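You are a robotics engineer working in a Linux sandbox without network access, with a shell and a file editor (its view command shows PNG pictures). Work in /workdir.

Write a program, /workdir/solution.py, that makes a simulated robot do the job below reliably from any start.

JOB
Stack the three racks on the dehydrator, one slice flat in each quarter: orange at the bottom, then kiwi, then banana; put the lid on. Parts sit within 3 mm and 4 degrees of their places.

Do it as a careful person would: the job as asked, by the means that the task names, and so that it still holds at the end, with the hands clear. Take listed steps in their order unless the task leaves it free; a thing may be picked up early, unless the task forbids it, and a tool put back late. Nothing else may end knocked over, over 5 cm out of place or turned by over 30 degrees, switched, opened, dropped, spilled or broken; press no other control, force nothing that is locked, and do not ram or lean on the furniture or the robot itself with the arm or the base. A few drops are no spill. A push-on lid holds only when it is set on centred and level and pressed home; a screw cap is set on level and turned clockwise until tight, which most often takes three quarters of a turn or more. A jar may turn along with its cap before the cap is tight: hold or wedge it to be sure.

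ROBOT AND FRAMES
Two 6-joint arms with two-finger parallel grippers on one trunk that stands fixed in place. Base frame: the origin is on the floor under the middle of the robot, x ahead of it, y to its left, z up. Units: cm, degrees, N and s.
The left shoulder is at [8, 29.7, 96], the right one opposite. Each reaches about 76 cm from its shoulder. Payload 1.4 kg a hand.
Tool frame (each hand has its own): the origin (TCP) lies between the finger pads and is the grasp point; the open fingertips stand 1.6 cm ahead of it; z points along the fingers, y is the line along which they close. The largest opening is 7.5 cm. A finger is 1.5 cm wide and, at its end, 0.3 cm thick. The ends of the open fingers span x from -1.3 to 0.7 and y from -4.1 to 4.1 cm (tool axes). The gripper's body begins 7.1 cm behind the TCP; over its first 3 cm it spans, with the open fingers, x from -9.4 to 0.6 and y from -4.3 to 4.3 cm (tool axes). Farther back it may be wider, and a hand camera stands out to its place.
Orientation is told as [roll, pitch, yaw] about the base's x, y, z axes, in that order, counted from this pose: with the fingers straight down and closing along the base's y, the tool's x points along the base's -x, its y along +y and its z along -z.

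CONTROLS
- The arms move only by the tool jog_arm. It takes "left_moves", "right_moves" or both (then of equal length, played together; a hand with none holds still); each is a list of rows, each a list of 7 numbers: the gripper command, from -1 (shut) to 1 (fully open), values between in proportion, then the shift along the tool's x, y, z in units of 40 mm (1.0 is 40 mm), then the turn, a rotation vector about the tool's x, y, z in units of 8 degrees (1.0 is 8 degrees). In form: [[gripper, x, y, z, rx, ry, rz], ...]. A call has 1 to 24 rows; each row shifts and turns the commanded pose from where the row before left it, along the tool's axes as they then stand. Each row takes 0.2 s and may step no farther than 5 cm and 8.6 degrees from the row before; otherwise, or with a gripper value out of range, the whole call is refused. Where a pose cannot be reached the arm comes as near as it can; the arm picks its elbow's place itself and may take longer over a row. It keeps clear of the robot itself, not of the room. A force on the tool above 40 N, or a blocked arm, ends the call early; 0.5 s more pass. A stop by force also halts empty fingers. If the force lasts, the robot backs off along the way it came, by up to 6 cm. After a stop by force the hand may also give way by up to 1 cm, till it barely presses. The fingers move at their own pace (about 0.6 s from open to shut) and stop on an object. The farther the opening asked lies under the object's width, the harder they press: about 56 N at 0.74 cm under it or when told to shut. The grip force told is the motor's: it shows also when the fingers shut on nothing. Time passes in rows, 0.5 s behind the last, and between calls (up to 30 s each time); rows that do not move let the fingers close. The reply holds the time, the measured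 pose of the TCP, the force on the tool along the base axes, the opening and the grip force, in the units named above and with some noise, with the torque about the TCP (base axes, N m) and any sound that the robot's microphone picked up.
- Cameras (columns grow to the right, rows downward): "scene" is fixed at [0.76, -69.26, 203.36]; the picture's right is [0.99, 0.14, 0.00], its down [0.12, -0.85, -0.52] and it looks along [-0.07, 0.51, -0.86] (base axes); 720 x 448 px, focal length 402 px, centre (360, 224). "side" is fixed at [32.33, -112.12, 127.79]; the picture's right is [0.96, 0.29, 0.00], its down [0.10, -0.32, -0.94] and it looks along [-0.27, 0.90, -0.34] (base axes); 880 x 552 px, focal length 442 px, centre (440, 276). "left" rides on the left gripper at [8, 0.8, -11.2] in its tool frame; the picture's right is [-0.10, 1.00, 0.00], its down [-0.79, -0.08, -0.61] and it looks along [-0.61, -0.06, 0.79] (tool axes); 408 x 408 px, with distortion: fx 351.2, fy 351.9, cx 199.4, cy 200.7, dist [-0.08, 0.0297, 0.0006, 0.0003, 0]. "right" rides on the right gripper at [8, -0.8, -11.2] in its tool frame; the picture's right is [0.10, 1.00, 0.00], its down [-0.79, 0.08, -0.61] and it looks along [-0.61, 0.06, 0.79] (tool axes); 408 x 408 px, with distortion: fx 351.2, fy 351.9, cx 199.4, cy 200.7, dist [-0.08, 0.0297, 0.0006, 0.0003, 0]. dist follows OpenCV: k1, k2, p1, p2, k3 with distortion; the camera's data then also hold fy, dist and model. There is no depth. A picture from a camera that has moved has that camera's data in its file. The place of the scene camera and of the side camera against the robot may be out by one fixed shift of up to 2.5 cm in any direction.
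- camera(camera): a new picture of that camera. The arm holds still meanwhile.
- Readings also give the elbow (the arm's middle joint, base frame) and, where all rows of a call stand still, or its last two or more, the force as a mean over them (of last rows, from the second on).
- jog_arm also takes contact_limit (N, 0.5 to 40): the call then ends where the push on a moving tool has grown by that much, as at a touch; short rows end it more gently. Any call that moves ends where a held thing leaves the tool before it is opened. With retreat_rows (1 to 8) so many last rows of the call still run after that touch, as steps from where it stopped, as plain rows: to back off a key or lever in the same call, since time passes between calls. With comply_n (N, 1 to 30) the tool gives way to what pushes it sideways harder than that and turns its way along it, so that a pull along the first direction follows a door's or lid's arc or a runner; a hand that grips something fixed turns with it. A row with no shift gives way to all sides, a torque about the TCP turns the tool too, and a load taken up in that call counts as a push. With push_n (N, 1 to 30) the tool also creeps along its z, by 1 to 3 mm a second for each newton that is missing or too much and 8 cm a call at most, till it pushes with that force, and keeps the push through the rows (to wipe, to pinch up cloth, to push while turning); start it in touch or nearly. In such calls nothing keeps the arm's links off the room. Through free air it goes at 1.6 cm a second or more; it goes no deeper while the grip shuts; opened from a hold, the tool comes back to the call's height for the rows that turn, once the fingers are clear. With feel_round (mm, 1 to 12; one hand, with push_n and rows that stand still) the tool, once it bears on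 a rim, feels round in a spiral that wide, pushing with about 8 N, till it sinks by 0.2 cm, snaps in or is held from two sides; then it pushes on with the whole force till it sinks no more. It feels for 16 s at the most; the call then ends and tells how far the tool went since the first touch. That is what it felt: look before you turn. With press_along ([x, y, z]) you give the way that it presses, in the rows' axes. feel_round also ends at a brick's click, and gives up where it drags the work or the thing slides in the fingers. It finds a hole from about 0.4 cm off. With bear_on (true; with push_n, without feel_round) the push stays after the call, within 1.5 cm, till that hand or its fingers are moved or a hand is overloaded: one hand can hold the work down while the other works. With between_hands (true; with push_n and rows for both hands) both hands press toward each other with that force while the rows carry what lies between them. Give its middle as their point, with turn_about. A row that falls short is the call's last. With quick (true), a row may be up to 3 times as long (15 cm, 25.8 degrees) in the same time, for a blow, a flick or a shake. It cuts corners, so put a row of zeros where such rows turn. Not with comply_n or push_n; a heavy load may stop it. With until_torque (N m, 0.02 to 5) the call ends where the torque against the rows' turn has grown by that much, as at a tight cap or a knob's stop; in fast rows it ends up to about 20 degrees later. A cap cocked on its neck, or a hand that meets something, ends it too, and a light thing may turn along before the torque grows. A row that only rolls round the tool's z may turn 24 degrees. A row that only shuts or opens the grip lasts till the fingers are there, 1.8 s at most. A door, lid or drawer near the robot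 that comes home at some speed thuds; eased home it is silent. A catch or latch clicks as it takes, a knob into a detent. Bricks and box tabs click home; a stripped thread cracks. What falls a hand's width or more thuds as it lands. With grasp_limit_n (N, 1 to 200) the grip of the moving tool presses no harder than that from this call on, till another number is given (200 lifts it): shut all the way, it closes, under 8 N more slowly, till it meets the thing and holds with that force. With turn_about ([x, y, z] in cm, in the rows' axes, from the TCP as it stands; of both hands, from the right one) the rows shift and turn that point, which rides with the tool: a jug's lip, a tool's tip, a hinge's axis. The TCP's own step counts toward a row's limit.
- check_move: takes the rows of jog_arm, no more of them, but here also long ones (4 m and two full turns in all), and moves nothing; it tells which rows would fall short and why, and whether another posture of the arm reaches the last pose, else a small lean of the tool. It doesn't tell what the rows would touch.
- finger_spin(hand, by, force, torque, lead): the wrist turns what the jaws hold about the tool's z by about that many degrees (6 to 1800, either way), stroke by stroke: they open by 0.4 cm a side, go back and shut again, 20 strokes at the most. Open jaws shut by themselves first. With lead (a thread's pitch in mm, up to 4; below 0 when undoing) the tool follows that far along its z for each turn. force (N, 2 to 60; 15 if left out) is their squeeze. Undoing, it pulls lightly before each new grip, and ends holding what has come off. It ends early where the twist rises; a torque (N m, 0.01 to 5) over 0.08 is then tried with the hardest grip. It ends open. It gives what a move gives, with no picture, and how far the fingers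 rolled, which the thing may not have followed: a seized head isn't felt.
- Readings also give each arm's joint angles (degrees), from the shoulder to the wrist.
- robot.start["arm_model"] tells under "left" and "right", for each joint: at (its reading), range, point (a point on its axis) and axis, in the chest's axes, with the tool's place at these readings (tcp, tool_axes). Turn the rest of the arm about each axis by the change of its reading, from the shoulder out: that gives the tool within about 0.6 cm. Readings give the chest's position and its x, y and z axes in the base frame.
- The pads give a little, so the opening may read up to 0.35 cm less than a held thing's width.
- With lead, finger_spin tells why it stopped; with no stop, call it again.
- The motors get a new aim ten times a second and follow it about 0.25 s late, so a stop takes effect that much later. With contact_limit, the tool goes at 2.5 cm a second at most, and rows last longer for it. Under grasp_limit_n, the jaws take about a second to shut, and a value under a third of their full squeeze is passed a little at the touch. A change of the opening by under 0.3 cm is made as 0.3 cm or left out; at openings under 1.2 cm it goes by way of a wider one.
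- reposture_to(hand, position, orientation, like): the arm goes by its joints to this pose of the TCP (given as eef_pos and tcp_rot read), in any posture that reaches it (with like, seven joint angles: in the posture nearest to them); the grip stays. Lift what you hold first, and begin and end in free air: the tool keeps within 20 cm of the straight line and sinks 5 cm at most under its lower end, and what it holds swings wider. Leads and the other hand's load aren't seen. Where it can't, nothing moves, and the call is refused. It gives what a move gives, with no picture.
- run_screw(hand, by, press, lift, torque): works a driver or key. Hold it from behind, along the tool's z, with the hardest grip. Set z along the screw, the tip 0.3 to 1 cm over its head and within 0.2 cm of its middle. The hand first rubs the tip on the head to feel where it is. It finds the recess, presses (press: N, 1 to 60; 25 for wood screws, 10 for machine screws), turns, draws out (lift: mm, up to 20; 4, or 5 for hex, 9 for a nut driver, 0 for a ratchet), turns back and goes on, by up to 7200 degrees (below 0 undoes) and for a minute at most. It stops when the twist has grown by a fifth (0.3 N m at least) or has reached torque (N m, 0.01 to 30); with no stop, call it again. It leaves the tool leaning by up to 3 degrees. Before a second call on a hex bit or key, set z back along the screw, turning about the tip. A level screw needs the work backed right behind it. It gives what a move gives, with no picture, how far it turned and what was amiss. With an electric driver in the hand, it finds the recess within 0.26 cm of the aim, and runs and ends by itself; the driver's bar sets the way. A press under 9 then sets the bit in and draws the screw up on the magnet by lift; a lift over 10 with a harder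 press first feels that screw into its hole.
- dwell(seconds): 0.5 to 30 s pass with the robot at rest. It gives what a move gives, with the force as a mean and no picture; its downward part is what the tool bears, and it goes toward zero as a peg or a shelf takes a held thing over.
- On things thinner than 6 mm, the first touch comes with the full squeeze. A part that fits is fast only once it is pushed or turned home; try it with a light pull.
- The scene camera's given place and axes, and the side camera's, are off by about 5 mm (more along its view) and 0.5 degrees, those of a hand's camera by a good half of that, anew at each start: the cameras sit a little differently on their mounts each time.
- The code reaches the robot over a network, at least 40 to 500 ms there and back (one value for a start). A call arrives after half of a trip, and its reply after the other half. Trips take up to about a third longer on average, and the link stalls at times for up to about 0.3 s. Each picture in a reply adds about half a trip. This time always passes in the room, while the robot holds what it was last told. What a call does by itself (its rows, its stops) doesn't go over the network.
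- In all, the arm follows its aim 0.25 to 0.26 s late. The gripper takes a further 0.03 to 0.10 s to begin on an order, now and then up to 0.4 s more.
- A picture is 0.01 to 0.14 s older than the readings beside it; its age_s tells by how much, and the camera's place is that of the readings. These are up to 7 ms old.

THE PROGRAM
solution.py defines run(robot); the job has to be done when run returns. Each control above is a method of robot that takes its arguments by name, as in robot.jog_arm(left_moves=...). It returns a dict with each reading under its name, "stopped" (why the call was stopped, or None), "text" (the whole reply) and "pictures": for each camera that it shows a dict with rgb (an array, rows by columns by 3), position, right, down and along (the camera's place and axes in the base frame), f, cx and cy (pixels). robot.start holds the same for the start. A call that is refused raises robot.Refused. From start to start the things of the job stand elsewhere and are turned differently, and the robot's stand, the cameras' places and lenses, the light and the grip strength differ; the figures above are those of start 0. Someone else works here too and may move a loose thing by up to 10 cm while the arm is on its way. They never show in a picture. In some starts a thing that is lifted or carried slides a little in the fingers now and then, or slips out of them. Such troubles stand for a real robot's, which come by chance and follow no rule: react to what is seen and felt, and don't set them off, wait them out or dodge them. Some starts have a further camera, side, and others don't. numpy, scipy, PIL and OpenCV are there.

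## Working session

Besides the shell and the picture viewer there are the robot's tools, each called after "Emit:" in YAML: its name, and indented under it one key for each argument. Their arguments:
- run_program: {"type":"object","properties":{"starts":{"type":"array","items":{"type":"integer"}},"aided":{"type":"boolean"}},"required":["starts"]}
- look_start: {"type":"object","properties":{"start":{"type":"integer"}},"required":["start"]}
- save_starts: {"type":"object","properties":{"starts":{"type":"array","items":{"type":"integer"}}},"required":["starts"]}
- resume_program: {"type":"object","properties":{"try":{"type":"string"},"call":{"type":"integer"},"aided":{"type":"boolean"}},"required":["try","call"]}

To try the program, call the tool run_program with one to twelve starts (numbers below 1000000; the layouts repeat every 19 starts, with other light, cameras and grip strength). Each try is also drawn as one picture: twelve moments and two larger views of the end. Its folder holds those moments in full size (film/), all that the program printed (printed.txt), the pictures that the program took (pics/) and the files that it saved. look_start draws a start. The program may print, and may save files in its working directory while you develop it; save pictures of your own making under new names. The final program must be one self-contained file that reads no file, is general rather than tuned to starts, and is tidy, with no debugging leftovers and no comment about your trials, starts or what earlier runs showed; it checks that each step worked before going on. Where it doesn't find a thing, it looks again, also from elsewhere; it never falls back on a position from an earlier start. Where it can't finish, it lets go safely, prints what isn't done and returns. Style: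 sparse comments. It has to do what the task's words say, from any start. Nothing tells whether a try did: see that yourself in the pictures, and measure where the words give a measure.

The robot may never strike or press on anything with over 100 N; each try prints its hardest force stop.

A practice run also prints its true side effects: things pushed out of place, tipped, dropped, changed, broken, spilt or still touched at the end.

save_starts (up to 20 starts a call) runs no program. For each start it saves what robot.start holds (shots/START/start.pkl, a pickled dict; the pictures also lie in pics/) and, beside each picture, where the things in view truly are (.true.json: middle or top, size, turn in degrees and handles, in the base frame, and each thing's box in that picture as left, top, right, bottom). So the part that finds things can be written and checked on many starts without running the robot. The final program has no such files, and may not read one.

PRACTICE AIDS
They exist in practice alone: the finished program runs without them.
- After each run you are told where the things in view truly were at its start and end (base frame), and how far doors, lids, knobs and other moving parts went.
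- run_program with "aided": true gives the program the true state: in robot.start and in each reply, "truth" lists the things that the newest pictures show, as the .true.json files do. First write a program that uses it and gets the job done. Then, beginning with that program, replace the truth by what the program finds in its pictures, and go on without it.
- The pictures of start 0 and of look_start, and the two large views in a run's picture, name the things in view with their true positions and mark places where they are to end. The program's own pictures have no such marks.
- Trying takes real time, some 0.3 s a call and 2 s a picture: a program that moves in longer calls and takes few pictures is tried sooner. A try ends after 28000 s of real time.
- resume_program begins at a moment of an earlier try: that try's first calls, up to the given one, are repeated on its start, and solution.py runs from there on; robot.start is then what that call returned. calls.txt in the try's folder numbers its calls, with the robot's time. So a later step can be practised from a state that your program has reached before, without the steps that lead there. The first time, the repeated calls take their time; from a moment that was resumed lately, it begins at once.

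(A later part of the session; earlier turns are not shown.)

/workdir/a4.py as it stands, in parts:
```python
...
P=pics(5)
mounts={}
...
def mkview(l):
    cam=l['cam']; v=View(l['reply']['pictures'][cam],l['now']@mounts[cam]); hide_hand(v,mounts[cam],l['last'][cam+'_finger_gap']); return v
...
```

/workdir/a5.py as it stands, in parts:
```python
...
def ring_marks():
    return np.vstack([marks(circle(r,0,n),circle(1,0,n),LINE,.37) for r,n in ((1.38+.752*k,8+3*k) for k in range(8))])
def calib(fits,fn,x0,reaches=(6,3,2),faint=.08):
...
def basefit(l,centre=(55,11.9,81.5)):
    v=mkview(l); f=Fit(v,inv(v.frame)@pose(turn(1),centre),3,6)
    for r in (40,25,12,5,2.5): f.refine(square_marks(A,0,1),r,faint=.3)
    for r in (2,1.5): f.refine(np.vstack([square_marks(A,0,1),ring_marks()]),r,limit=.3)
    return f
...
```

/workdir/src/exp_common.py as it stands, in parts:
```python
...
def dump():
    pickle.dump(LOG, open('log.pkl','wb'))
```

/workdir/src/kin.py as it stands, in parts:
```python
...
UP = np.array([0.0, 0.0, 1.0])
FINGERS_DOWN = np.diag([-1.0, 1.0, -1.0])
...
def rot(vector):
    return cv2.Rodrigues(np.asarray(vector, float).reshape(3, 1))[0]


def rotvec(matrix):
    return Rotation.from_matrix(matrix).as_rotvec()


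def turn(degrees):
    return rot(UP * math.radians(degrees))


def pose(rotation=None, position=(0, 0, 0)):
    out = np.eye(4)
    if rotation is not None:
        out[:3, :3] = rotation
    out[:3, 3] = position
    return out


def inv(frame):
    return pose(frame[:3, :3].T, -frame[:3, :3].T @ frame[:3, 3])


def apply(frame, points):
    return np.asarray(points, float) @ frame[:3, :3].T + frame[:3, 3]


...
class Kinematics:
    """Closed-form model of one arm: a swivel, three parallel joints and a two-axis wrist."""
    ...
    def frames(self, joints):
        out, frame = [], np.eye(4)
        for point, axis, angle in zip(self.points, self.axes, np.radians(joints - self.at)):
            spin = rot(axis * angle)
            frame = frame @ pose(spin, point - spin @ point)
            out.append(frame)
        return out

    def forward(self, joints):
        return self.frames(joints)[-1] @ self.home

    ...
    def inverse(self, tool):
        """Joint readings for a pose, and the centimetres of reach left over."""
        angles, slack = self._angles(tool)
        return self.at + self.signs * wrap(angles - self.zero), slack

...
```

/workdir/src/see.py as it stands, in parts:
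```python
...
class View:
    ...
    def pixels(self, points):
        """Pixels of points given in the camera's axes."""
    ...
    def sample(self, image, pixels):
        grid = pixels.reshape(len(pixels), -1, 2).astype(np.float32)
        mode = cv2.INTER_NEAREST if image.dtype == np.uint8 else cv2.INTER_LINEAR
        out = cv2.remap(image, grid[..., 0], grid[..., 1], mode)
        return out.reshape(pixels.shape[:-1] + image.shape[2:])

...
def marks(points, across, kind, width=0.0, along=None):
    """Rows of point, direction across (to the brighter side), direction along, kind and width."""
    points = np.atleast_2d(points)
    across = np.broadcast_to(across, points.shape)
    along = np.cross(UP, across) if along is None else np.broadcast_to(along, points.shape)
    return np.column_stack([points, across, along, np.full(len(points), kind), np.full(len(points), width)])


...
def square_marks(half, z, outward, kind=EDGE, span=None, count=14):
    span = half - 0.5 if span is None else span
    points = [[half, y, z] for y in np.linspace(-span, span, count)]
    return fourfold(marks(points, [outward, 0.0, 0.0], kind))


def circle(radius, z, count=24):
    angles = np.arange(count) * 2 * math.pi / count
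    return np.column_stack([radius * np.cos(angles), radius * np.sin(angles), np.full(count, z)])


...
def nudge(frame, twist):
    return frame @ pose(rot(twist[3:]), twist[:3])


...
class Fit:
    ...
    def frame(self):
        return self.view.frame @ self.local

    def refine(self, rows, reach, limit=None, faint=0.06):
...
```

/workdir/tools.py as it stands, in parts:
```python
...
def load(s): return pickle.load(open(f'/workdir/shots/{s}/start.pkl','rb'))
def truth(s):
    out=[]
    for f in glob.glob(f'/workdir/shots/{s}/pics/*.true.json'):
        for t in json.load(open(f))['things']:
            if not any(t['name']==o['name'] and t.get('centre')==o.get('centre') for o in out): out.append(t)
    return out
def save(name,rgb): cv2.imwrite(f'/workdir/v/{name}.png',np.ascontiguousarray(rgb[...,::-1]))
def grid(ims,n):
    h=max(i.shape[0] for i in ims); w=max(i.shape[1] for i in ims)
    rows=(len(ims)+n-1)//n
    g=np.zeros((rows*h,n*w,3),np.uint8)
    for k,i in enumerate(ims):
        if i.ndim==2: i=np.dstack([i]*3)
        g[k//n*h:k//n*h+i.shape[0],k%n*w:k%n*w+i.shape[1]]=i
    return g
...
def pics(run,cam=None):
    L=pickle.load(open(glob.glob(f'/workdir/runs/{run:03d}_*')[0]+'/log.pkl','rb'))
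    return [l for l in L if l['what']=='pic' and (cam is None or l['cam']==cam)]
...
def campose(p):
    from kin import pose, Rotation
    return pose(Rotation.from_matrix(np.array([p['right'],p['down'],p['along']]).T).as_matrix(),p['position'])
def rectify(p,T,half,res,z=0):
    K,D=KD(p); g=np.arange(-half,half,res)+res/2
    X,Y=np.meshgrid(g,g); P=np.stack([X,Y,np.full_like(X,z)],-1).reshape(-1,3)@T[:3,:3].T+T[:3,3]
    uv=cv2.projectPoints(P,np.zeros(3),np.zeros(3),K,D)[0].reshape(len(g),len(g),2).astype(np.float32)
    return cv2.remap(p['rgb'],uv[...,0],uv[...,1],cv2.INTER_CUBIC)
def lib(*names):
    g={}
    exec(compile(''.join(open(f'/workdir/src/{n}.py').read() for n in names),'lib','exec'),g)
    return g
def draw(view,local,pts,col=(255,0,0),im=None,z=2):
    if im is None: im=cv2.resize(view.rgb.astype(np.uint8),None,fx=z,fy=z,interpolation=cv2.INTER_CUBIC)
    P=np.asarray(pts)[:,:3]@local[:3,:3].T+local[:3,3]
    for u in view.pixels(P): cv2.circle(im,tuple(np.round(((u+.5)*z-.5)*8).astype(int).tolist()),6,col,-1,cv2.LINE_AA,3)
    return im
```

View /workdir/v/e1.png

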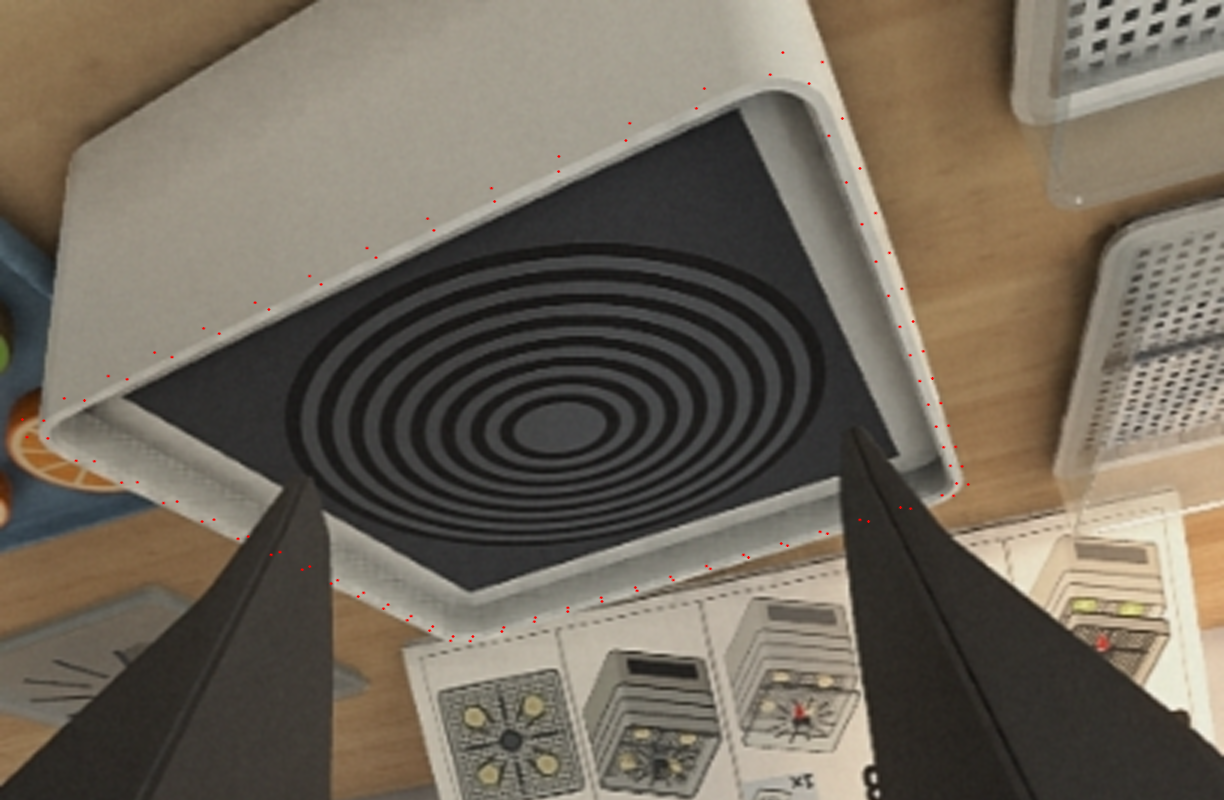

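```bash
cd /workdir; cat > a6.py <<'EOF'
from a5 import *
PITCH=.7
def hole_points():
    g=(np.arange(-11,11)+.5)*PITCH
    X,Y=np.meshgrid(g,g); return np.column_stack([X.ravel(),Y.ravel(),0*X.ravel()])
def seen_holes(eye):
    p=hole_points(); run=(eye-p)[:,:2]/eye[2]
    ok=np.abs(p[:,:2]+run*.7).max(1)<7.8
    for h in (0,.25,.5): ok&=np.abs(p[:,:2]+run*h).min(1)>.33
    for h in np.linspace(0,3,7): ok&=np.linalg.norm(p[:,:2]+run*h,axis=1)>1.6
    return p[ok]
def hole_marks(p): return np.vstack([marks(p,[1.,0,0],LINE,.33),marks(p,[0,1.,0],LINE,.33)])
def rackfit(l,T):
    v=mkview(l); f=Fit(v,inv(v.frame)@T,1,4)
    p=seen_holes(f.eye); seed=f.eye[:2]/np.linalg.norm(f.eye[:2])*3.5
    near=p[np.linalg.norm(p[:,:2]-seed,axis=1)<2.5]
    sh=[np.array([a,b,0])*PITCH for a in np.arange(-.5,.5,.125) for b in np.arange(-.5,.5,.125)]
    best=min(sh,key=lambda s:v.sample(v.gray,v.pixels(apply(f.local,near+s))).mean()); f.local=f.local@pose(None,best)
    for R in (1.8,2.6,3.6,5,7,10,16):
        f.refine(hole_marks(p[np.linalg.norm(p[:,:2]-seed,axis=1)<R]),5,limit=.33)
    t=np.concatenate([np.arange(3,11),-np.arange(3,11)])*PITCH
    def rib(ax,k):
        pts=np.zeros((len(t),3)); pts[:,1-ax]=t; pts[:,ax]=k*PITCH; pts[:,2]=.2; uv=v.pixels(apply(f.local,pts)); m=v.sample(v.free,uv)>0
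        return np.median(v.sample(v.gray,uv)[m]) if m.sum()>3 else 255
    ks=[min(range(-4,5),key=lambda k:rib(ax,k)) for ax in (0,1)]
    f=Fit(v,f.local@pose(None,[ks[0]*PITCH,ks[1]*PITCH,0]),1,4)
    for r in (3,2): f.refine(hole_marks(seen_holes(f.eye)),r,limit=.3)
    return f
def rackfits():
    out=[]
    for l in P[24:42]: out.append(rackfit(l,pose(turn(-8),(50.8,35,74.3))))
    for l in P[42:60]: out.append(rackfit(l,pose(turn(-9),(56.1,54.7,74.3))))
    for l in P[60:67]: out.append(rackfit(l,pose(turn(-9),(74.9,34.9,74.3))))
    return out
if __name__=='__main__':
    fits=rackfits(); print(np.array([f.share for f in fits]))
    for f in fits[::4]: print(f.frame[:3,3],np.degrees(rotvec(f.frame[:3,:3])),f.count)
    np.set_printoptions(precision=3)
    fits=[f for f in fits if f.share>.85]
    def sel(rows,f,near):
        ref=square_marks(8.5,0,1,span=7); d=np.sum(ref[:,3:6]*(f.eye-ref[:,:3]),1); return rows[d>1] if near else rows[d<-2]
    print('inner frame near',calib(fits,lambda x,f:sel(square_marks(x[0],x[1],1,EDGE,7),f,True),[8,.6],(3,2,2)))
    print('inner frame far',calib(fits,lambda x,f:sel(square_marks(x[0],x[1],1,EDGE,7),f,False),[8,.6],(4,2,2)))
    print('outer frame far',calib(fits,lambda x,f:sel(square_marks(x[0],x[1],-1,EDGE,7),f,False),[9,.6]))
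    print('wall top far',calib(fits,lambda x,f:sel(square_marks(x[0],x[1],-1,BORDER,7),f,False),[9,3.7],faint=.03))
    print('wall top near',calib(fits,lambda x,f:sel(square_marks(x[0],x[1],-1,BORDER,7),f,True),[9,3.7],faint=.03))
    def hub(x,f,top):
        c=circle(1,0,40); k=(c@f.eye<0) if top else (c@f.eye>0)
        return marks(circle(x[0],x[1],40)[k],c[k],EDGE)
    print('hub top',calib(fits,lambda x,f:hub(x,f,True),[1.2,2.7],faint=.3)); print('hub foot',calib(fits,lambda x,f:hub(x,f,False),[1.2,0],faint=.3))
    save('e1',grid([draw(f.view,f.local,np.vstack([square_marks(9,.6,1),square_marks(9,3.7,1),square_marks(8,.6,1),hole_marks(seen_holes(f.eye))]),z=2)[:600] for f in (fits[3],fits[-8])],2))
EOF
python3 a6.py
```

```text
[0.1  0.22 0.02] 0.8714285714285714
[0.19 0.28 0.11] 0.9130434782608695
[0.97 1.   1.   0.97 0.99 0.99 0.99 0.97 0.97 0.98 1.   1.   1.   0.99 1.   1.   0.99 0.99 0.97 0.99 0.89 0.98 0.98 0.98 0.94 0.95 0.96 1.   1.   1.   1.   0.97 1.   0.96 0.91
 0.92 1.   1.   1.   0.99 0.98 0.99 1.  ]
[51.05 34.26 74.51] [-2.22 -1.25 -7.96] 777
[50.87 34.28 74.19] [-2.11 -0.81 -8.03] 782
[50.95 34.57 74.41] [-2.95 -1.35 -7.48] 765
[51.03 34.23 74.56] [-2.44 -1.43 -7.27] 814
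[51.14 34.52 74.6 ] [-2.7  -1.61 -7.86] 788
[56.54 53.58 75.51] [-1.22 -2.74 -8.66] 644
[56.61 54.87 74.82] [-1.62 -2.49 -9.02] 683
[56.77 54.73 75.15] [-1.36 -2.55 -9.  ] 774
[56.68 54.77 75.1 ] [-1.32 -2.35 -9.27] 733
[75.17 34.56 74.91] [-2.23 -1.5  -9.79] 716
[75.11 34.6  74.54] [-2.1  -1.13 -9.5 ] 686
inner frame near (array([8.059, 0.585]), 706, np.float64(0.23771596997862784))
inner frame far (array([8.099, 0.599]), 1154, np.float64(0.12567316279787902))
outer frame far (array([9.015, 0.605]), 1045, np.float64(0.13425578116648124))
wall top far (array([9.035, 3.572]), 1005, np.float64(0.32223097345082546))
wall top near (array([9.012, 3.846]), 703, np.float64(0.6015445414959093))
hub top (array([1.278, 2.652]), 640, np.float64(0.2978383505177301))
hub foot (array([ 1.27 , -0.004]), 524, np.float64(0.17374079095387152))
```

View /workdir/v/e1.png

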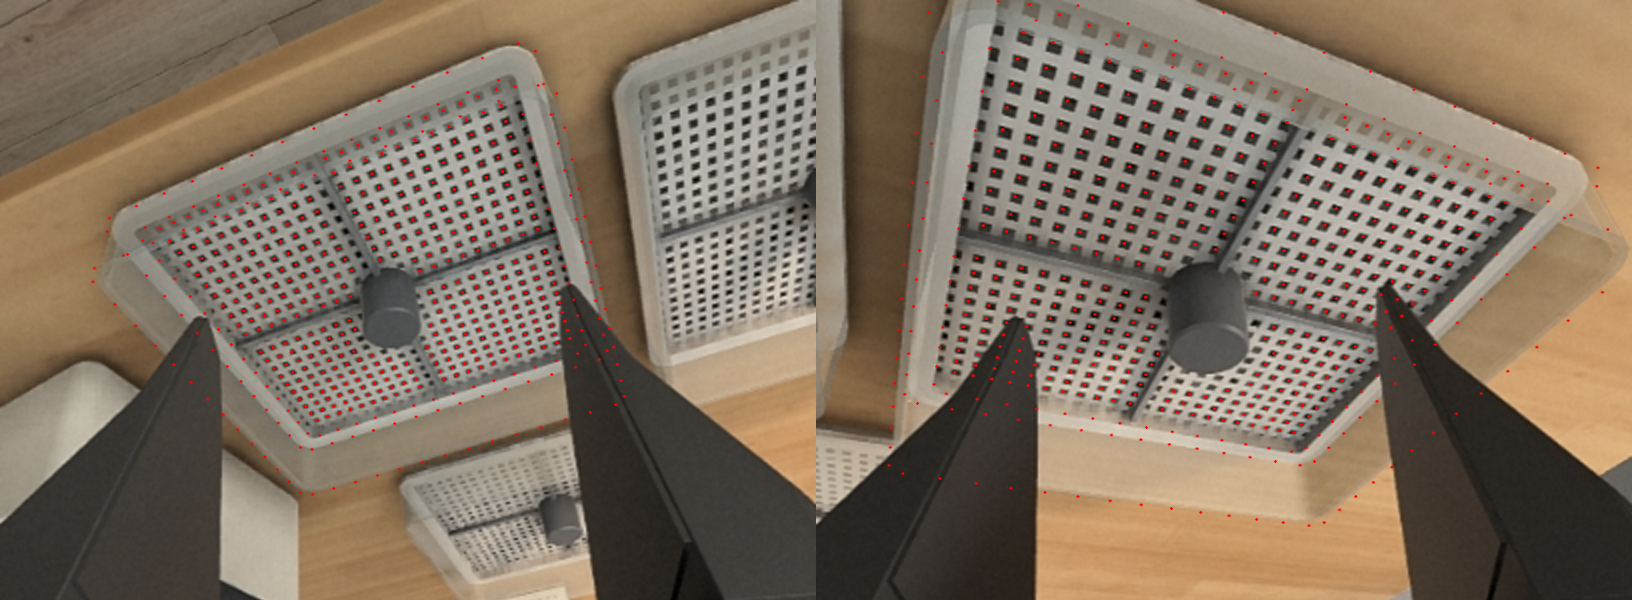

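```bash
cd /workdir; sed -i 's/^A=7.4/A=7.5/; s/(1.38+.752\*k,8+3\*k)/(1.399+.762*k,8+3*k)/' a5.py; cat > a7.py <<'EOF'
from a6 import *
S=pickle.load(open('runs/005_start14/log.pkl','rb'))[0]['reply']
KK={h:Kinematics(S['arm_model'][h],pose(np.array(S['chest axes']).T,S['chest position'])) for h in ('left','right')}
obs=[]
for l in P[:24]+P[69:83]: obs.append((l,basefit(l),0))
for l,f,k in zip(P[24:67],rackfits(),[1]*18+[2]*18+[3]*7): obs.append((l,f,k))
T=[pose(turn(1),(55,11.9,81.33)),pose(turn(-8),(50.8,35,74.4)),pose(turn(-9),(56.1,54.7,74.4)),pose(turn(-9),(74.9,34.9,74.4))]
D=[]
for l,f,k in obs:
    h=l['cam']; K=KK[h]
    tool=T[k]@inv(f.local)@inv(mounts[h]); q=K.inverse(l['now'])[0]; qt=K.inverse(tool)[0]; qr=np.array(l['last'][h+'_joint angles'])[K.JOINTS]
    D.append(dict(h=h,k=k,local=f.local,info=f.info,share=f.share,now=l['now'],qr=qr,qc=K.inverse(l['cmd'])[0]))
    if len(D)%3==0: print(h[0],k,'%.2f'%f.share,qr,'ik-read',q-qr,'true-read',qt-q,'dp',tool[:3,3]-l['now'][:3,3])
pickle.dump((D,T,mounts,S['arm_model']),open('cal14.pkl','wb'))
EOF
python3 a7.py
```

```text
[0.1  0.22 0.02] 0.8714285714285714
[0.19 0.28 0.11] 0.9130434782608695
l 0 0.90 [ 17.   25.   94.9  34.4  83.7 -19.9] ik-read [-0.06 -0.03  0.08 -0.07  0.01  0.  ] true-read [ 1.18  0.57 -1.22  1.57  3.58  0.69] dp [-0.05  0.1   0.07]
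l 0 0.73 [ 27.9  43.   67.7  55.9 109.9  55.5] ik-read [ 0.02 -0.12  0.23 -0.11 -0.04 -0.07] true-read [ 1.07  1.31 -2.44  2.2   3.    0.64] dp [ 0.07 -0.09  0.16]
l 0 0.76 [ 27.2  35.4  83.3  38.3 107.7  28.2] ik-read [-0.03 -0.08  0.12 -0.1  -0.03 -0.04] true-read [ 1.    1.06 -2.13  2.23  3.28  0.69] dp [0.08 0.04 0.24]
l 0 0.99 [ 34.1  39.3  60.9  71.8 111.   55.9] ik-read [ 0.03 -0.08  0.1  -0.11  0.02  0.02] true-read [ 0.84  1.37 -2.74  2.26  2.87  0.61] dp [0.19 0.06 0.33]
l 0 1.00 [ 13.   11.2 108.1  33.   80.6 -12.9] ik-read [-0.03  0.03 -0.1   0.13 -0.11 -0.12] true-read [ 1.43  0.19 -0.53  0.96  3.81  0.96] dp [-0.12  0.1  -0.02]
l 0 0.66 [ 23.6  57.   39.5  75.   95.2 -25.2] ik-read [ 0.03 -0.13  0.33 -0.21 -0.03 -0.05] true-read [ 0.93  0.85 -1.51  1.05  3.18  0.68] dp [0.05 0.05 0.17]
l 0 0.93 [ 19.1   6.  119.1  21.2  88.3   5.5] ik-read [-0.03 -0.06  0.02  0.   -0.06 -0.01] true-read [ 1.55  0.31 -0.7   1.2   3.7   0.77] dp [-0.1   0.03 -0.01]
l 0 1.00 [ 32.7  37.4  57.   78.5 106.2  41.4] ik-read [-0.01 -0.09  0.15 -0.06 -0.02  0.05] true-read [ 1.16  1.69 -2.95  2.28  3.12  0.68] dp [ 0.13 -0.07  0.19]
r 0 1.00 [ 33.3  41.6  64.   46.1  77.8 -23.8] ik-read [ 0.02  0.01  0.04 -0.06 -0.01 -0.02] true-read [-0.61  4.46 -7.23  7.31  1.59  1.53] dp [ 0.19 -0.97 -0.79]
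r 0 0.84 [ 28.7  54.6  47.4  53.4  65.1 -31.2] ik-read [ 0.04 -0.04  0.02 -0.02  0.01  0.01] true-read [ -0.55   6.99 -12.43  10.44   1.42   1.34] dp [-0.02 -0.97 -0.9 ]
r 0 0.88 [ 46.3  37.9  80.8  25.2 103.4   7.6] ik-read [ 0.07  0.04 -0.03  0.08 -0.09  0.03] true-read [-0.66  2.4  -3.31  5.11  1.51  1.52] dp [ 0.16 -1.16 -0.95]
r 0 0.94 [ 34.1  56.9  47.8  45.6  72.4 -39.2] ik-read [ 0.01  0.05 -0.1  -0.01  0.01 -0.01] true-read [ -0.69   6.38 -11.3    9.89   1.2    1.09] dp [ 0.05 -1.16 -1.12]
l 1 0.97 [ -7.2  19.  103.3  45.3  87.8  35.9] ik-read [-0.01 -0.09  0.07 -0.04  0.04  0.03] true-read [ 0.86  0.75 -1.17  1.23  2.53  0.31] dp [ 0.02  0.17 -0.08]
l 1 0.97 [-15.2  15.7 104.5  46.6  82.2 -38.5] ik-read [-0.04 -0.07  0.11 -0.   -0.01 -0.13] true-read [ 1.35  0.38 -0.71  1.01  3.06  0.9 ] dp [-0.11 -0.02  0.11]
l 1 0.99 [ -8.6  39.9  73.3  65.5  88.3 -37.6] ik-read [-0.02 -0.02  0.02 -0.06  0.02 -0.  ] true-read [ 1.36  1.81 -3.39  2.81  2.89  0.44] dp [ 0.28 -0.12  0.34]
l 1 0.98 [  4.6  41.3  62.3  80.3 100.4  54. ] ik-read [-0.02 -0.1   0.09 -0.11 -0.04 -0.07] true-read [ 0.6   1.15 -2.27  1.59  2.16  0.08] dp [0.21 0.2  0.17]
l 1 1.00 [-11.8  39.   65.5  78.2  83.8   7.5] ik-read [-0.04 -0.1   0.2   0.01 -0.02  0.  ] true-read [ 1.06  1.43 -2.51  1.78  2.7   0.49] dp [0.18 0.06 0.03]
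l 1 1.00 [ -9.4  22.8  85.8  63.9  92.1 -52.2] ik-read [-0.03 -0.04  0.04  0.03  0.02  0.02] true-read [ 1.58  0.52 -0.86  1.01  2.97  0.89] dp [ 0.03 -0.23  0.28]
l 2 0.97 [-29.   61.4  41.5  67.3  85.3  27.6] ik-read [-0.09 -0.06  0.13 -0.05 -0.01 -0.07] true-read [ 0.89  2.72 -5.05  3.69  2.13  0.13] dp [ 0.04 -0.19 -0.2 ]
l 2 0.98 [-15.2  60.9  41.   71.6 109.9  61.4] ik-read [ 0.04 -0.19  0.34 -0.19  0.02 -0.01] true-read [ 0.85  2.08 -4.31  3.37  2.07  0.49] dp [ 0.02 -0.16  0.2 ]
l 2 0.94 [-33.8  55.2  58.8  52.   72.2 -54.5] ik-read [-0.03 -0.09  0.06  0.03 -0.06 -0.01] true-read [ 1.23  0.   -0.07  0.89  3.02  0.58] dp [-0.19 -0.42 -0.08]
l 2 1.00 [-21.2  33.   91.6  33.1  98.4  31.2] ik-read [-0.06 -0.04  0.04  0.   -0.08 -0.04] true-read [ 1.16  0.6  -1.04  1.73  2.72  0.91] dp [-0.12 -0.24 -0.07]
l 2 1.00 [-31.4  27.2 102.4  24.4  81.5   1.3] ik-read [-0.06 -0.04  0.1  -0.06  0.03  0.03] true-read [ 1.09  0.48 -0.43  1.    2.4   0.29] dp [-0.13 -0.26 -0.32]
l 2 0.96 [-24.4  61.9  41.4  66.2  94.7  26.8] ik-read [-0.08 -0.03 -0.    0.01 -0.   -0.06] true-read [ 0.71  2.74 -5.19  3.8   1.93  0.3 ] dp [ 0.01 -0.09 -0.06]
l 3 1.00 [ -9.2  48.   68.3  32.4  81.8 -17.1] ik-read [-0.03 -0.11  0.07  0.    0.02 -0.  ] true-read [ 1.23  0.62 -1.38  1.66  3.19  0.45] dp [-0.06 -0.3  -0.06]
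l 3 0.99 [-11.2  49.3  68.9  29.6  77.3 -23.5] ik-read [-0.02 -0.03  0.17 -0.08 -0.   -0.04] true-read [ 1.06  0.56 -1.26  1.59  3.28  0.55] dp [-0.08 -0.13 -0.11]
l 3 1.00 [-5.7 45.2 74.9 27.7 87.8  0.3] ik-read [-0.1  -0.03  0.2  -0.08 -0.03 -0.03] true-read [ 1.08  0.79 -1.52  1.82  3.1   0.47] dp [-0.07 -0.16 -0.13]
```

```bash
cd /workdir; cat > a8.py <<'EOF'
from tools import *
globals().update(lib('kin','see','models'))
D,T,mounts,AM=pickle.load(open('cal14.pkl','rb'))
KK={h:Kinematics(AM[h],pose(None,(0,0,96))) for h in AM}
def jac(K,q):
    F=K.frames(q); tool=F[-1]@K.home; J=[]
    for f,p,a in zip(F,K.points,K.axes):
        a=f[:3,:3]@a; p=apply(f,p); J.append(np.concatenate([np.cross(a,tool[:3,3]-p),a]))
    return np.array(J).T
def torque(K,q):
    F=K.frames(q); tool=F[-1]@K.home
    pts=[apply(f,p) for f,p in zip(F,K.points)]
    ms=[(1.5,(pts[1]+pts[2])/2,1),(1.0,(pts[2]+pts[3])/2,2),(.45,pts[3],3),(.4,apply(tool,[-4.4,0,-15]),4),(.6,apply(tool,[-4,0,-8]),5)]
    return np.array([sum((f[:3,:3]@a)@np.cross(c-p,[0,0,-9.8*m]) for m,c,j in ms if j>=i)/100 for i,(f,a,p) in enumerate(zip(F,K.axes,pts))])
def model(x,d,K,parts):
    q=K.inverse(d['now'])[0]; dq=np.zeros(6); tau=d['tau']
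    if 'off' in parts: dq+=x['off']
    if 'sag' in parts: dq+=x['sag']*tau
    if 'gain' in parts: dq+=x['gain']*(q-K.at)/57.3
    if 'lash' in parts: dq+=x['lash']*np.sign(d['qc']-q)
    if 'play' in parts: dq+=x['play']*np.tanh(tau/.1)
    tool=K.forward(q+dq)@inv(K.forward(q))@d['now']
    if 'tool' in parts: tool=nudge(tool,x['tool']*[1,1,1,.01745,.01745,.01745])
    if 'root' in parts: tool=pose(None,K.foot)@nudge(np.eye(4),x['root']*[1,1,1,.01745,.01745,.01745])@pose(None,-K.foot)@tool
    return tool
h='left'; K=KK[h]; DD=[d for d in D if d['h']==h and d['share']>.85]
for d in DD: d['tau']=torque(K,K.inverse(d['now'])[0])
for parts in (['tool'],['off'],['off','tool'],['off','tool','sag'],['off','tool','root'],['off','tool','sag','root'],['off','tool','sag','root','gain'],['off','tool','sag','root','lash'],['off','tool','sag','root','play']):
    def res(v,raw=False):
        x={p:v[6*i:6*i+6] for i,p in enumerate(parts)}; yaws=v[-4:]; out=[]
        for d in DD:
            true=T[d['k']]@pose(turn(yaws[d['k']]))@inv(d['local'])@inv(mounts[h]); m=model(x,d,K,parts)
            out.append(np.concatenate([(true[:3,3]-m[:3,3])*10,np.degrees(rotvec(true[:3,:3]@m[:3,:3].T))]))
        if raw: return np.array(out)
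        return np.concatenate([(np.array(out)*[1,1,1,4,4,4]).ravel(),v[:-4]*.5,yaws*3])
    s=optimize.least_squares(res,np.zeros(6*len(parts)+4),max_nfev=8)
    print(parts,'rms mm/deg',np.sqrt((res(s.x,1)**2).mean(0)))
    for i,p in enumerate(parts): print('     ',p,s.x[6*i:6*i+6])
EOF
python3 a8.py
```

```text
['tool'] rms mm/deg [1.14 2.3  1.82 0.94 1.38 0.33]
      tool [ 0.   -0.06 -0.05 -1.94  0.96  0.59]
['off'] rms mm/deg [1.51 2.28 0.99 0.37 0.19 0.16]
      off [ 1.04  0.61 -1.09  1.27  2.77  0.09]
['off', 'tool'] rms mm/deg [0.84 2.01 1.13 0.28 0.2  0.16]
      off [ 1.01  0.54  0.06 -0.01  2.77  0.12]
      tool [-0.2  -0.03 -0.42 -0.02  0.37 -0.1 ]
['off', 'tool', 'sag'] rms mm/deg [0.82 2.   1.11 0.28 0.2  0.16]
      off [1.01 0.4  1.13 0.06 2.75 0.11]
      tool [-0.18 -0.03 -0.35 -0.03  0.35 -0.09]
      sag [ 0.    0.01 -0.24  0.39  0.02 -0.07]
['off', 'tool', 'root'] rms mm/deg [0.66 1.81 0.68 0.14 0.14 0.14]
      off [ 0.39  0.51 -0.11  0.69  3.02 -0.  ]
      tool [-0.19 -0.01 -0.71 -0.05  0.54  0.02]
      root [ 0.29 -0.23 -0.84 -0.29 -0.72 -0.39]
['off', 'tool', 'sag', 'root'] rms mm/deg [0.65 1.81 0.65 0.13 0.14 0.14]
      off [ 0.38  0.14 -0.    0.82  2.98 -0.01]
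      tool [-0.2  -0.01 -0.66 -0.04  0.49  0.02]
      sag [-0.    0.03 -0.02  0.15  0.7  -0.13]
      root [ 0.34 -0.24 -0.89 -0.25 -0.76 -0.38]
['off', 'tool', 'sag', 'root', 'gain'] rms mm/deg [0.58 1.76 0.6  0.13 0.14 0.13]
      off [ 0.43 -1.29  0.13  1.23  2.97 -0.  ]
      tool [-0.21 -0.   -0.67 -0.05  0.48  0.01]
      sag [-0.    0.14 -0.02 -0.01  0.51  0.01]
      root [ 0.53 -0.3  -1.18 -0.24 -0.81 -0.43]
      gain [ 0.28 -0.38  0.19 -0.06 -0.04  0.06]
['off', 'tool', 'sag', 'root', 'lash'] rms mm/deg [0.63 1.81 0.57 0.13 0.14 0.14]
      off [ 0.38  0.01 -0.02  0.79  2.96 -0.02]
      tool [-0.2  -0.   -0.64 -0.03  0.49  0.03]
      sag [-0.    0.04  0.    0.09  0.71 -0.11]
      root [ 0.36 -0.24 -0.86 -0.23 -0.77 -0.38]
      lash [-0.02 -0.04  0.   -0.    0.    0.01]
['off', 'tool', 'sag', 'root', 'play'] rms mm/deg [0.65 1.79 0.66 0.14 0.14 0.14]
      off [ 0.38  0.07  0.    0.78  2.97 -0.01]
      tool [-0.2  -0.   -0.66 -0.05  0.5   0.02]
      sag [-0.    0.02 -0.02  0.09  1.6  -0.05]
      root [ 0.34 -0.24 -0.88 -0.25 -0.75 -0.38]
      play [ 0.    0.07  0.    0.05 -0.16 -0.52]
```

```bash
cd /workdir; cat > a9.py <<'EOF'
exec(open('a8.py').read().split("h='left'")[0])
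def model(x,d,K,parts):
    q=d['q']; dq=np.zeros(6); tau=d['tau']
    if 'off' in parts: dq+=x['off']
    if 'sag' in parts: dq+=x['sag']*tau
    if 'gain' in parts: dq+=x['gain']*(q-K.at)/57.3
    if 'sin2' in parts: dq+=x['sin2']*np.sin(np.radians(2*(q-K.at)))
    if 'cos' in parts: dq+=x['cos']*(np.cos(np.radians(q-K.at))-1)
    if 'lash' in parts: dq+=x['lash']*np.sign(d['qc']-q)
    if 'err' in parts: dq+=x['err']*(d['qc']-q)
    if 'dir' in parts: dq+=x['dir']*d['dir']
    if 'play' in parts: dq+=x['play']*np.tanh(tau/.02)
    S=np.array([1,1,1,.01745,.01745,.01745])
    frame=np.eye(4)
    for j,(p,a,ang) in enumerate(zip(K.points,K.axes,np.radians(q+dq-K.at))):
        if f'j{j}' in parts: frame=frame@pose(None,p)@nudge(np.eye(4),x[f'j{j}']*S)@pose(None,-p)
        s=rot(a*ang); frame=frame@pose(s,p-s@p)
    tool=frame@K.home@d['fix']
    if 'tool' in parts: tool=nudge(tool,x['tool']*S)
    return tool
h='left'; K=KK[h]; prev=None
for d in D:
    d['q']=KK[d['h']].inverse(d['now'])[0]; d['dir']=np.sign(d['q']-prev) if prev is not None else np.zeros(6); prev=d['q']
DD=[d for d in D if d['h']==h and d['share']>.85]
for d in DD: d['tau']=torque(K,d['q']); d['fix']=inv(K.forward(d['q']))@d['now']; d['true']=T[d['k']]@inv(d['local'])@inv(mounts[h])
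DD=[d for d in DD if abs(d['true'][1,3]-d['now'][1,3])<.6]; print(len(DD))
B=['off','tool','j0']
for parts in (B,B+['j1'],B+['j2'],B+['j3'],B+['j4'],B+['j5'],B+['dir'],B+['err'],B+['sag'],B+['gain','cos'],B+['j1','j2','j3','j4','j5','sag']):
    def res(v,raw=False):
        x={p:v[6*i:6*i+6] for i,p in enumerate(parts)}; o=v[-12:].reshape(4,3); out=[]
        for d in DD:
            true=T[d['k']]@pose(turn(o[d['k'],0]),[o[d['k'],1]*.1,o[d['k'],2]*.1,0])@inv(d['local'])@inv(mounts[h]); m=model(x,d,K,parts)
            out.append(np.concatenate([(true[:3,3]-m[:3,3])*10,np.degrees(rotvec(true[:3,:3]@m[:3,:3].T))]))
        if raw: return np.array(out)
        return np.concatenate([(np.array(out)*[1,1,1,4,4,4]).ravel(),v[:-12]*.3,v[-12:]*1.5])
    s=optimize.least_squares(res,np.zeros(6*len(parts)+12),max_nfev=4)
    print(parts[3:],'rms mm/deg',np.sqrt((res(s.x,1)**2).mean(0)),'|',*[s.x[6*i:6*i+6] for i in range(3,min(len(parts),5))])
print(res(s.x,1)[::4])
EOF
python3 a9.py
```

```text
57
[] rms mm/deg [0.51 0.67 0.71 0.14 0.14 0.14] |
['j1'] rms mm/deg [0.51 0.66 0.69 0.14 0.13 0.14] | [-0.2  -0.04 -0.38  0.29  0.17 -0.19]
['j2'] rms mm/deg [0.48 0.66 0.7  0.14 0.14 0.14] | [ 0.08 -0.16  0.1   0.    0.07 -0.05]
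['j3'] rms mm/deg [0.51 0.66 0.71 0.14 0.13 0.14] | [-0.13 -0.14  0.1   0.19  0.16 -0.02]
['j4'] rms mm/deg [0.53 0.65 0.59 0.14 0.14 0.14] | [-0.3  -0.05 -0.07  1.42 -0.58 -0.08]
['j5'] rms mm/deg [0.52 0.65 0.59 0.14 0.13 0.14] | [-0.19  0.06  0.32  1.3  -0.83 -0.08]
['dir'] rms mm/deg [0.52 0.66 0.63 0.14 0.14 0.14] | [-0.04 -0.03 -0.    0.01 -0.05 -0.02]
['err'] rms mm/deg [0.51 0.68 0.69 0.14 0.14 0.14] | [-0.06 -0.01  0.04  0.06 -0.07  0.01]
['sag'] rms mm/deg [0.49 0.66 0.64 0.13 0.13 0.14] | [-0.    0.04  0.02  0.13  0.73 -0.19]
['gain', 'cos'] rms mm/deg [0.46 0.65 0.64 0.13 0.13 0.13] | [ 0.11  0.73  0.29 -0.07 -0.39  0.01] [-0.05  0.22  0.12  0.07 -0.53  0.03]
['j1', 'j2', 'j3', 'j4', 'j5', 'sag'] rms mm/deg [0.46 0.64 0.59 0.13 0.13 0.13] | [ 0.2  -0.18 -0.43  0.27 -0.04 -0.06] [-0.13  0.01  0.11  0.24  0.05 -0.05]
[[ 0.19 -0.35  0.45 -0.05 -0.   -0.13]
 [ 0.13  0.08 -0.19  0.05  0.03  0.08]
 [-0.07  0.08 -0.13  0.08 -0.03  0.15]
 [ 0.19 -1.08  0.58  0.38  0.06  0.17]
 [-0.14 -0.13  0.05 -0.02  0.05 -0.06]
 [ 0.47 -0.37  0.17 -0.03 -0.01 -0.1 ]
 [-0.16  0.62 -0.32 -0.21 -0.17  0.12]
 [-0.03  0.91 -0.29 -0.08  0.32  0.19]
 [ 0.55 -0.95  0.33  0.01 -0.03 -0.04]
 [-0.56  0.19  0.62 -0.03  0.03  0.03]
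 [-0.86 -0.71  1.34  0.02 -0.02 -0.13]
 [ 0.26  0.31 -0.77 -0.11 -0.12 -0.41]
 [ 1.29 -0.55 -2.28  0.19 -0.14  0.06]
 [-0.18  0.69  0.46 -0.05 -0.1   0.02]
 [-0.04  0.33 -0.83  0.08  0.11  0.13]]
```

```bash
cd /workdir; cat > a10.py <<'EOF'
from tools import *
globals().update(lib('kin','see','models'))
P=pics(5)
for cam in ('left','right'):
    Ms=[inv(l['now'])@campose(l['reply']['pictures'][cam]) for l in P if l['cam']==cam]
    tw=np.array([np.concatenate([M[:3,3],np.degrees(rotvec(M[:3,:3]@Ms[0][:3,:3].T))]) for M in Ms]); np.set_printoptions(precision=3); print(np.median(tw,0),tw.std(0))
    # repeated poses
for s in range(4):
    d=load(s)
    for h in ('left','right'):
        r = np.radians(d[f"{h}_tcp_rot"]); now=pose(Rotation.from_euler("xyz", r).as_matrix() @ FINGERS_DOWN, d[f"{h}_eef_pos"]); M=inv(now)@campose(d['pictures'][h]); print(h,M[:3,3],M[:3,2],M[:3,0])
EOF
python3 a10.py
sed -i "s/now=l\['now'\],qr=qr/now=campose(l['reply']['pictures'][h])@inv(GIVEN[h]),qr=qr/" a7.py
sed -i "s/^obs=\[\]/obs=[]\nGIVEN={}\nfor h in KK:\n    Ms=np.array([inv(l['now'])@campose(l['reply']['pictures'][h]) for l in P if l['cam']==h]); GIVEN[h]=pose(Rotation.from_matrix(Ms[:,:3,:3]).mean().as_matrix(),Ms[:,:3,3].mean(0))/" a7.py; python3 a7.py >/dev/null; python3 a9.py
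```

```text
[  7.979   0.851 -11.239   0.      0.032  -0.001] [0.015 0.017 0.016 0.033 0.033 0.032]
[  8.085  -0.799 -11.156   0.017   0.003   0.005] [0.017 0.016 0.016 0.03  0.028 0.026]
left [  7.992   0.853 -11.261] [-0.609 -0.058  0.791] [-0.095  0.995  0.   ]
right [  8.065  -0.8   -11.173] [-0.609  0.061  0.791] [ 0.099  0.995 -0.   ]
left [  7.965   0.861 -11.233] [-0.609 -0.06   0.791] [-0.099  0.995 -0.   ]
right [  8.096  -0.795 -11.167] [-0.609  0.059  0.791] [ 0.096  0.995 -0.001]
left [  7.957   0.882 -11.245] [-0.609 -0.059  0.791] [-0.096  0.995  0.001]
right [  8.093  -0.785 -11.155] [-0.61  0.06  0.79] [0.099 0.995 0.001]
left [  7.966   0.838 -11.25 ] [-0.61  -0.059  0.79 ] [-0.097  0.995 -0.   ]
right [  8.077  -0.796 -11.189] [-0.61   0.059  0.79 ] [0.098 0.995 0.001]
57
[] rms mm/deg [0.51 0.66 0.74 0.14 0.13 0.13] |
['j1'] rms mm/deg [0.52 0.65 0.71 0.14 0.13 0.13] | [-0.2   0.01 -0.41  0.29  0.18 -0.2 ]
['j2'] rms mm/deg [0.49 0.64 0.73 0.14 0.13 0.13] | [ 0.12 -0.11  0.09 -0.03  0.05 -0.07]
['j3'] rms mm/deg [0.52 0.64 0.74 0.14 0.13 0.13] | [-0.12 -0.11  0.13  0.19  0.16 -0.05]
['j4'] rms mm/deg [0.54 0.63 0.62 0.14 0.13 0.13] | [-0.3  -0.01 -0.08  1.43 -0.55 -0.09]
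['j5'] rms mm/deg [0.53 0.63 0.61 0.14 0.13 0.13] | [-0.2   0.08  0.32  1.3  -0.83 -0.08]
['dir'] rms mm/deg [0.53 0.65 0.65 0.14 0.13 0.12] | [-0.04 -0.04  0.    0.01 -0.04 -0.02]
['err'] rms mm/deg [0.51 0.67 0.74 0.13 0.13 0.13] | [-0.08  0.01  0.03  0.04 -0.07 -0.01]
['sag'] rms mm/deg [0.5  0.64 0.67 0.13 0.13 0.13] | [ 0.    0.04  0.02  0.15  0.72 -0.19]
['gain', 'cos'] rms mm/deg [0.48 0.64 0.66 0.13 0.12 0.12] | [ 0.11  0.74  0.3  -0.11 -0.38  0.  ] [-0.09  0.16  0.14  0.13 -0.52  0.05]
['j1', 'j2', 'j3', 'j4', 'j5', 'sag'] rms mm/deg [0.48 0.61 0.61 0.13 0.12 0.12] | [ 0.14 -0.13 -0.45  0.3  -0.08 -0.06] [-0.13  0.02  0.12  0.24  0.04 -0.07]
[[ 0.04 -0.37  0.22 -0.04  0.03 -0.13]
 [ 0.36  0.27 -0.16  0.02  0.04  0.04]
 [ 0.04  0.23  0.13  0.04  0.01  0.08]
 [ 0.12 -1.05  0.7   0.39  0.05  0.22]
 [-0.13 -0.05  0.25 -0.04  0.07 -0.06]
 [ 0.47 -0.4   0.06 -0.04  0.03 -0.08]
 [ 0.16  0.81 -0.25 -0.21 -0.25  0.08]
 [-0.26  0.86 -0.12 -0.08  0.27  0.14]
 [ 0.35 -1.01  0.45 -0.02 -0.04 -0.03]
 [-0.62  0.3   0.65 -0.04 -0.03 -0.04]
 [-0.81 -0.81  1.28  0.    0.01 -0.16]
 [ 0.33  0.25 -0.76 -0.1  -0.14 -0.37]
 [ 1.2  -0.63 -2.33  0.16 -0.12  0.01]
 [-0.33  1.09  0.26 -0.06 -0.05  0.02]
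 [-0.05  0.39 -1.07  0.07  0.06  0.12]]
```

```bash
cd /workdir; cat > a11.py <<'EOF'
exec(open('a9.py').read().split("B=['off'")[0])
for a,b in zip(D,D[1:]):
    if np.abs(a['qc']-b['qc']).max()<.01:
        K=KK[a['h']]
        ta=T[a['k']]@inv(a['local'])@inv(mounts[a['h']]); tb=T[a['k']]@inv(b['local'])@inv(mounts[a['h']])
        dt=np.concatenate([(tb[:3,3]-ta[:3,3])*10,np.degrees(rotvec(tb[:3,:3]@ta[:3,:3].T))])
        dn=np.concatenate([(b['now'][:3,3]-a['now'][:3,3])*10,np.degrees(rotvec(b['now'][:3,:3]@a['now'][:3,:3].T))])
        print(a['h'][0],a['k'],'read',dn,'true-read',dt-dn,'dq read',b['q']-a['q'],'dq extra',np.degrees(np.linalg.solve(jac(K,a['q']),(dt-dn)*[.1,.1,.1,.01745,.01745,.01745])))
EOF
python3 a11.py
```

```text
57
l 0 read [-2.15  2.73 -2.67  0.81  0.48  0.07] true-read [-1.12 -1.75 -0.03 -0.2   0.18 -0.29] dq read [ 0.01  0.13  0.32  0.34  0.5  -0.04] dq extra [ 0.15 -0.01 -0.01  0.06 -0.29 -0.07]
l 0 read [-0.04  1.67 -0.4   0.61 -0.44  0.41] true-read [ 0.04 -0.23 -0.02  0.14 -0.13 -0.  ] dq read [ 0.11 -0.22  0.53 -0.18  0.82  0.44] dq extra [ 0.09  0.02 -0.01 -0.01  0.2   0.06]
l 0 read [ 0.01  0.32 -1.4   0.31  0.32 -0.65] true-read [-1.6   0.68 -3.34 -0.57 -1.04 -0.18] dq read [ 0.04  0.48 -0.56  0.43  0.06 -0.63] dq extra [-0.03 -3.52  7.36 -5.04 -0.14 -0.19]
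l 0 read [-0.44  1.34 -1.82  0.87  0.35  0.02] true-read [-0.91 -1.04 -0.54  0.2   0.   -0.18] dq read [ 0.09  0.58 -0.49  0.69  0.55  0.04] dq extra [0.25 0.04 0.07 0.01 0.17 0.05]
r 0 read [-0.59  0.32 -4.2  -0.14  0.47  0.05] true-read [-1.07  0.52 -1.01  0.11  0.06  0.19] dq read [ 0.03  0.56 -0.19  0.09 -0.11  0.02] dq extra [ 0.06 -0.2   0.62 -0.38 -0.17 -0.08]
r 0 read [-0.7  -1.23 -3.98 -0.55  0.35  0.05] true-read [-0.05 -0.57 -1.14  0.05  0.    0.13] dq read [ 0.01  0.46 -0.21  0.4   0.2  -0.18] dq extra [-0.07 -0.13  0.5  -0.35 -0.13 -0.16]
l 1 read [ 0.55  0.75 -1.01  0.52  0.17  0.66] true-read [-0.06 -1.27  0.3   0.07 -0.07 -0.19] dq read [ 0.15  0.32 -0.27  0.22  0.68  0.68] dq extra [ 0.22 -0.08  0.04 -0.03  0.08  0.02]
l 1 read [-0.05  0.66  0.08  0.03 -0.62  0.01] true-read [ 0.18 -0.22  0.86 -0.02 -0.16 -0.04] dq read [-0.05 -0.7   1.01 -0.93  0.11 -0.04] dq extra [ 0.03 -0.13 -0.   -0.02  0.01 -0.01]
l 1 read [ 0.16 -1.01  0.97 -0.67 -0.35  0.04] true-read [-0.34 -0.63  0.06 -0.05 -0.25  0.1 ] dq read [-0.16 -0.27  0.09 -0.04 -0.73  0.03] dq extra [ 0.05 -0.29  0.41 -0.36 -0.06  0.16]
l 2 read [-0.76 -0.32 -0.88  0.03 -0.   -0.29] true-read [ 0.16 -0.34  0.15 -0.01  0.06  0.12] dq read [-0.05 -0.04  0.31 -0.27 -0.17 -0.29] dq extra [ 0.08  0.   -0.07  0.11  0.13  0.15]
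l 2 read [ 2.3  -0.08  0.68 -0.35 -0.54 -0.66] true-read [-0.71  0.91  0.04 -0.1   0.    0.07] dq read [-0.04  0.34 -0.68  0.3  -0.75 -0.58] dq extra [-0.17  0.06 -0.11  0.14 -0.09 -0.08]
l 2 read [-0.69  2.08  3.67  0.17 -0.47 -0.5 ] true-read [-0.45  1.37  1.17 -0.14 -0.01 -0.06] dq read [-0.29 -0.65  0.38 -0.18 -0.32 -0.73] dq extra [-0.21  0.04 -0.36  0.38 -0.2  -0.22]
l 3 read [-0.91 -0.28 -1.24 -0.6   0.47  0.66] true-read [-0.43 -1.44  0.84  0.05  0.03  0.07] dq read [-0.1   0.43 -0.7   0.81 -0.23  0.77] dq extra [ 0.18 -0.15  0.09  0.11  0.17  0.18]
```

```bash
cd /workdir; cat > a12.py <<'EOF'
from tools import *
px={0:(597.5,263.7),1:(553,317),2:(171,127),3:(180,164),5:(190,170),6:(192,164),7:(156,171),9:(176,162),10:(594,264),11:(168,162),12:(183,132),14:(185,170),15:(188,179),16:(591,258),18:(185,176)}
for s in range(19):
    T=truth(s); b=[t for t in T if 'base' in t['name']][0]['centre']
    d=lambda p:(round(np.hypot(p[0]-6,p[1]-30)),round(np.hypot(p[0]-6,p[1]+30)))
    lid=None
    if s in px:
        p=load(s)['pictures']['scene']; r=p['right']*(px[s][0]-p['cx'])/p['f']+p['down']*(px[s][1]-p['cy'])/p['f']+p['along']; lid=p['position']+r*(77-p['position'][2])/r[2]
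    sl=[d(t['centre']) for t in T if 'slice' in t['name']]
    print(s,'base',d(b),'lid',lid if lid is None else (lid[:2].round(),d(lid)),'slices beyond 63 from left',sum(a>63 for a,_ in sl),'max of min',max(min(x) for x in sl))
EOF
python3 a12.py
cat > a13.py <<'EOF'
from a5 import *
def spokes(r0=3.1,r1=6.3,z=0,w=.25):
    c=circle(1,0,12); return np.vstack([marks(c*r+[0,0,z],np.cross(UP,c),LINE,w) for r in np.linspace(r0,r1,6)])
out=[];fits=[]
for l in P[83:99]:
    v=mkview(l); E=pose(None,(0,-1,-.9)); v.frame=E@pose(None,l['now'][:3,3])@pose(rot(np.radians([-.3,-2.5,0])))@pose(None,-l['now'][:3,3])@v.frame
    f=Fit(v,inv(v.frame)@pose(turn(-2),(74,-23,74.9)),2,4)
    def fr(f):
        rows=square_marks(9,0,1,BORDER,7.5); return rows
    for r in (25,12,6): f.refine(fr(f),r,faint=.08)
    for r in (8,5,3,2): f.refine(spokes(3.5,5.8,w=.3),r,faint=.08)
    fits.append(f); print('%.2f'%f.share,end=' ')
fits.sort(key=lambda f:-f.share)
for f in fits[:2]:
    p=dict(rgb=f.view.rgb.astype(np.uint8),f=351.2,fy=351.9,cx=199.4,cy=200.7,dist=f.view.dist); im=rectify(p,f.local,11,.03)
    im=np.clip((im.astype(float)-40)*2.2,0,255).astype(np.uint8)
    for k in range(-10,11):
        x=int((k+11)/.03); cv2.line(im,(x,0),(x,12),(255,0,0),1); cv2.line(im,(0,x),(12,x),(255,0,0),1)
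    out.append(im); print(f.frame[:3,3],np.degrees(rotvec(f.frame[:3,:3])),f.eye)
save('e1',grid(out,2))
EOF
python3 a13.py
```

```text
0 base (44, 73) lid (array([74.,  2.]), (73, 75)) slices beyond 63 from left 1 max of min 66
1 base (45, 73) lid (array([ 77., -11.]), (82, 73)) slices beyond 63 from left 1 max of min 57
2 base (34, 78) lid (array([79., 24.]), (73, 91)) slices beyond 63 from left 0 max of min 60
3 base (54, 64) lid (array([ 75., -18.]), (84, 70)) slices beyond 63 from left 7 max of min 55
4 base (45, 65) lid None slices beyond 63 from left 0 max of min 47
5 base (39, 78) lid (array([61.,  4.]), (60, 65)) slices beyond 63 from left 0 max of min 51
6 base (49, 68) lid (array([ 79., -16.]), (86, 74)) slices beyond 63 from left 4 max of min 59
7 base (50, 70) lid (array([72., -7.]), (75, 70)) slices beyond 63 from left 1 max of min 57
8 base (35, 76) lid None slices beyond 63 from left 0 max of min 48
9 base (36, 78) lid (array([70.,  6.]), (68, 74)) slices beyond 63 from left 0 max of min 46
10 base (54, 62) lid (array([ 73., -14.]), (80, 68)) slices beyond 63 from left 7 max of min 53
11 base (31, 73) lid (array([58.,  3.]), (59, 62)) slices beyond 63 from left 0 max of min 41
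12 base (58, 60) lid (array([ 78., -36.]), (98, 72)) slices beyond 63 from left 11 max of min 54
13 base (36, 76) lid None slices beyond 63 from left 0 max of min 48
14 base (52, 64) lid (array([ 72., -20.]), (83, 67)) slices beyond 63 from left 5 max of min 51
15 base (46, 76) lid (array([79., -7.]), (82, 76)) slices beyond 63 from left 0 max of min 56
16 base (44, 74) lid (array([73.,  3.]), (72, 75)) slices beyond 63 from left 0 max of min 58
17 base (49, 70) lid None slices beyond 63 from left 2 max of min 58
18 base (49, 67) lid (array([ 76., -12.]), (82, 73)) slices beyond 63 from left 3 max of min 60
[0.1  0.22 0.02] 0.8714285714285714
[0.19 0.28 0.11] 0.9130434782608695
0.24 0.12 0.24 0.12 0.17 0.10 0.15 0.12 0.24 0.11 0.23 0.20 0.19 0.13 0.22 0.12 [ 74.72 -23.76  75.1 ] [-3.1   0.24 -4.14] [-19.93 -18.72   7.81]
[ 73.73 -23.62  75.04] [-1.5   4.12 -1.25] [-25.41  12.38  10.43]
```

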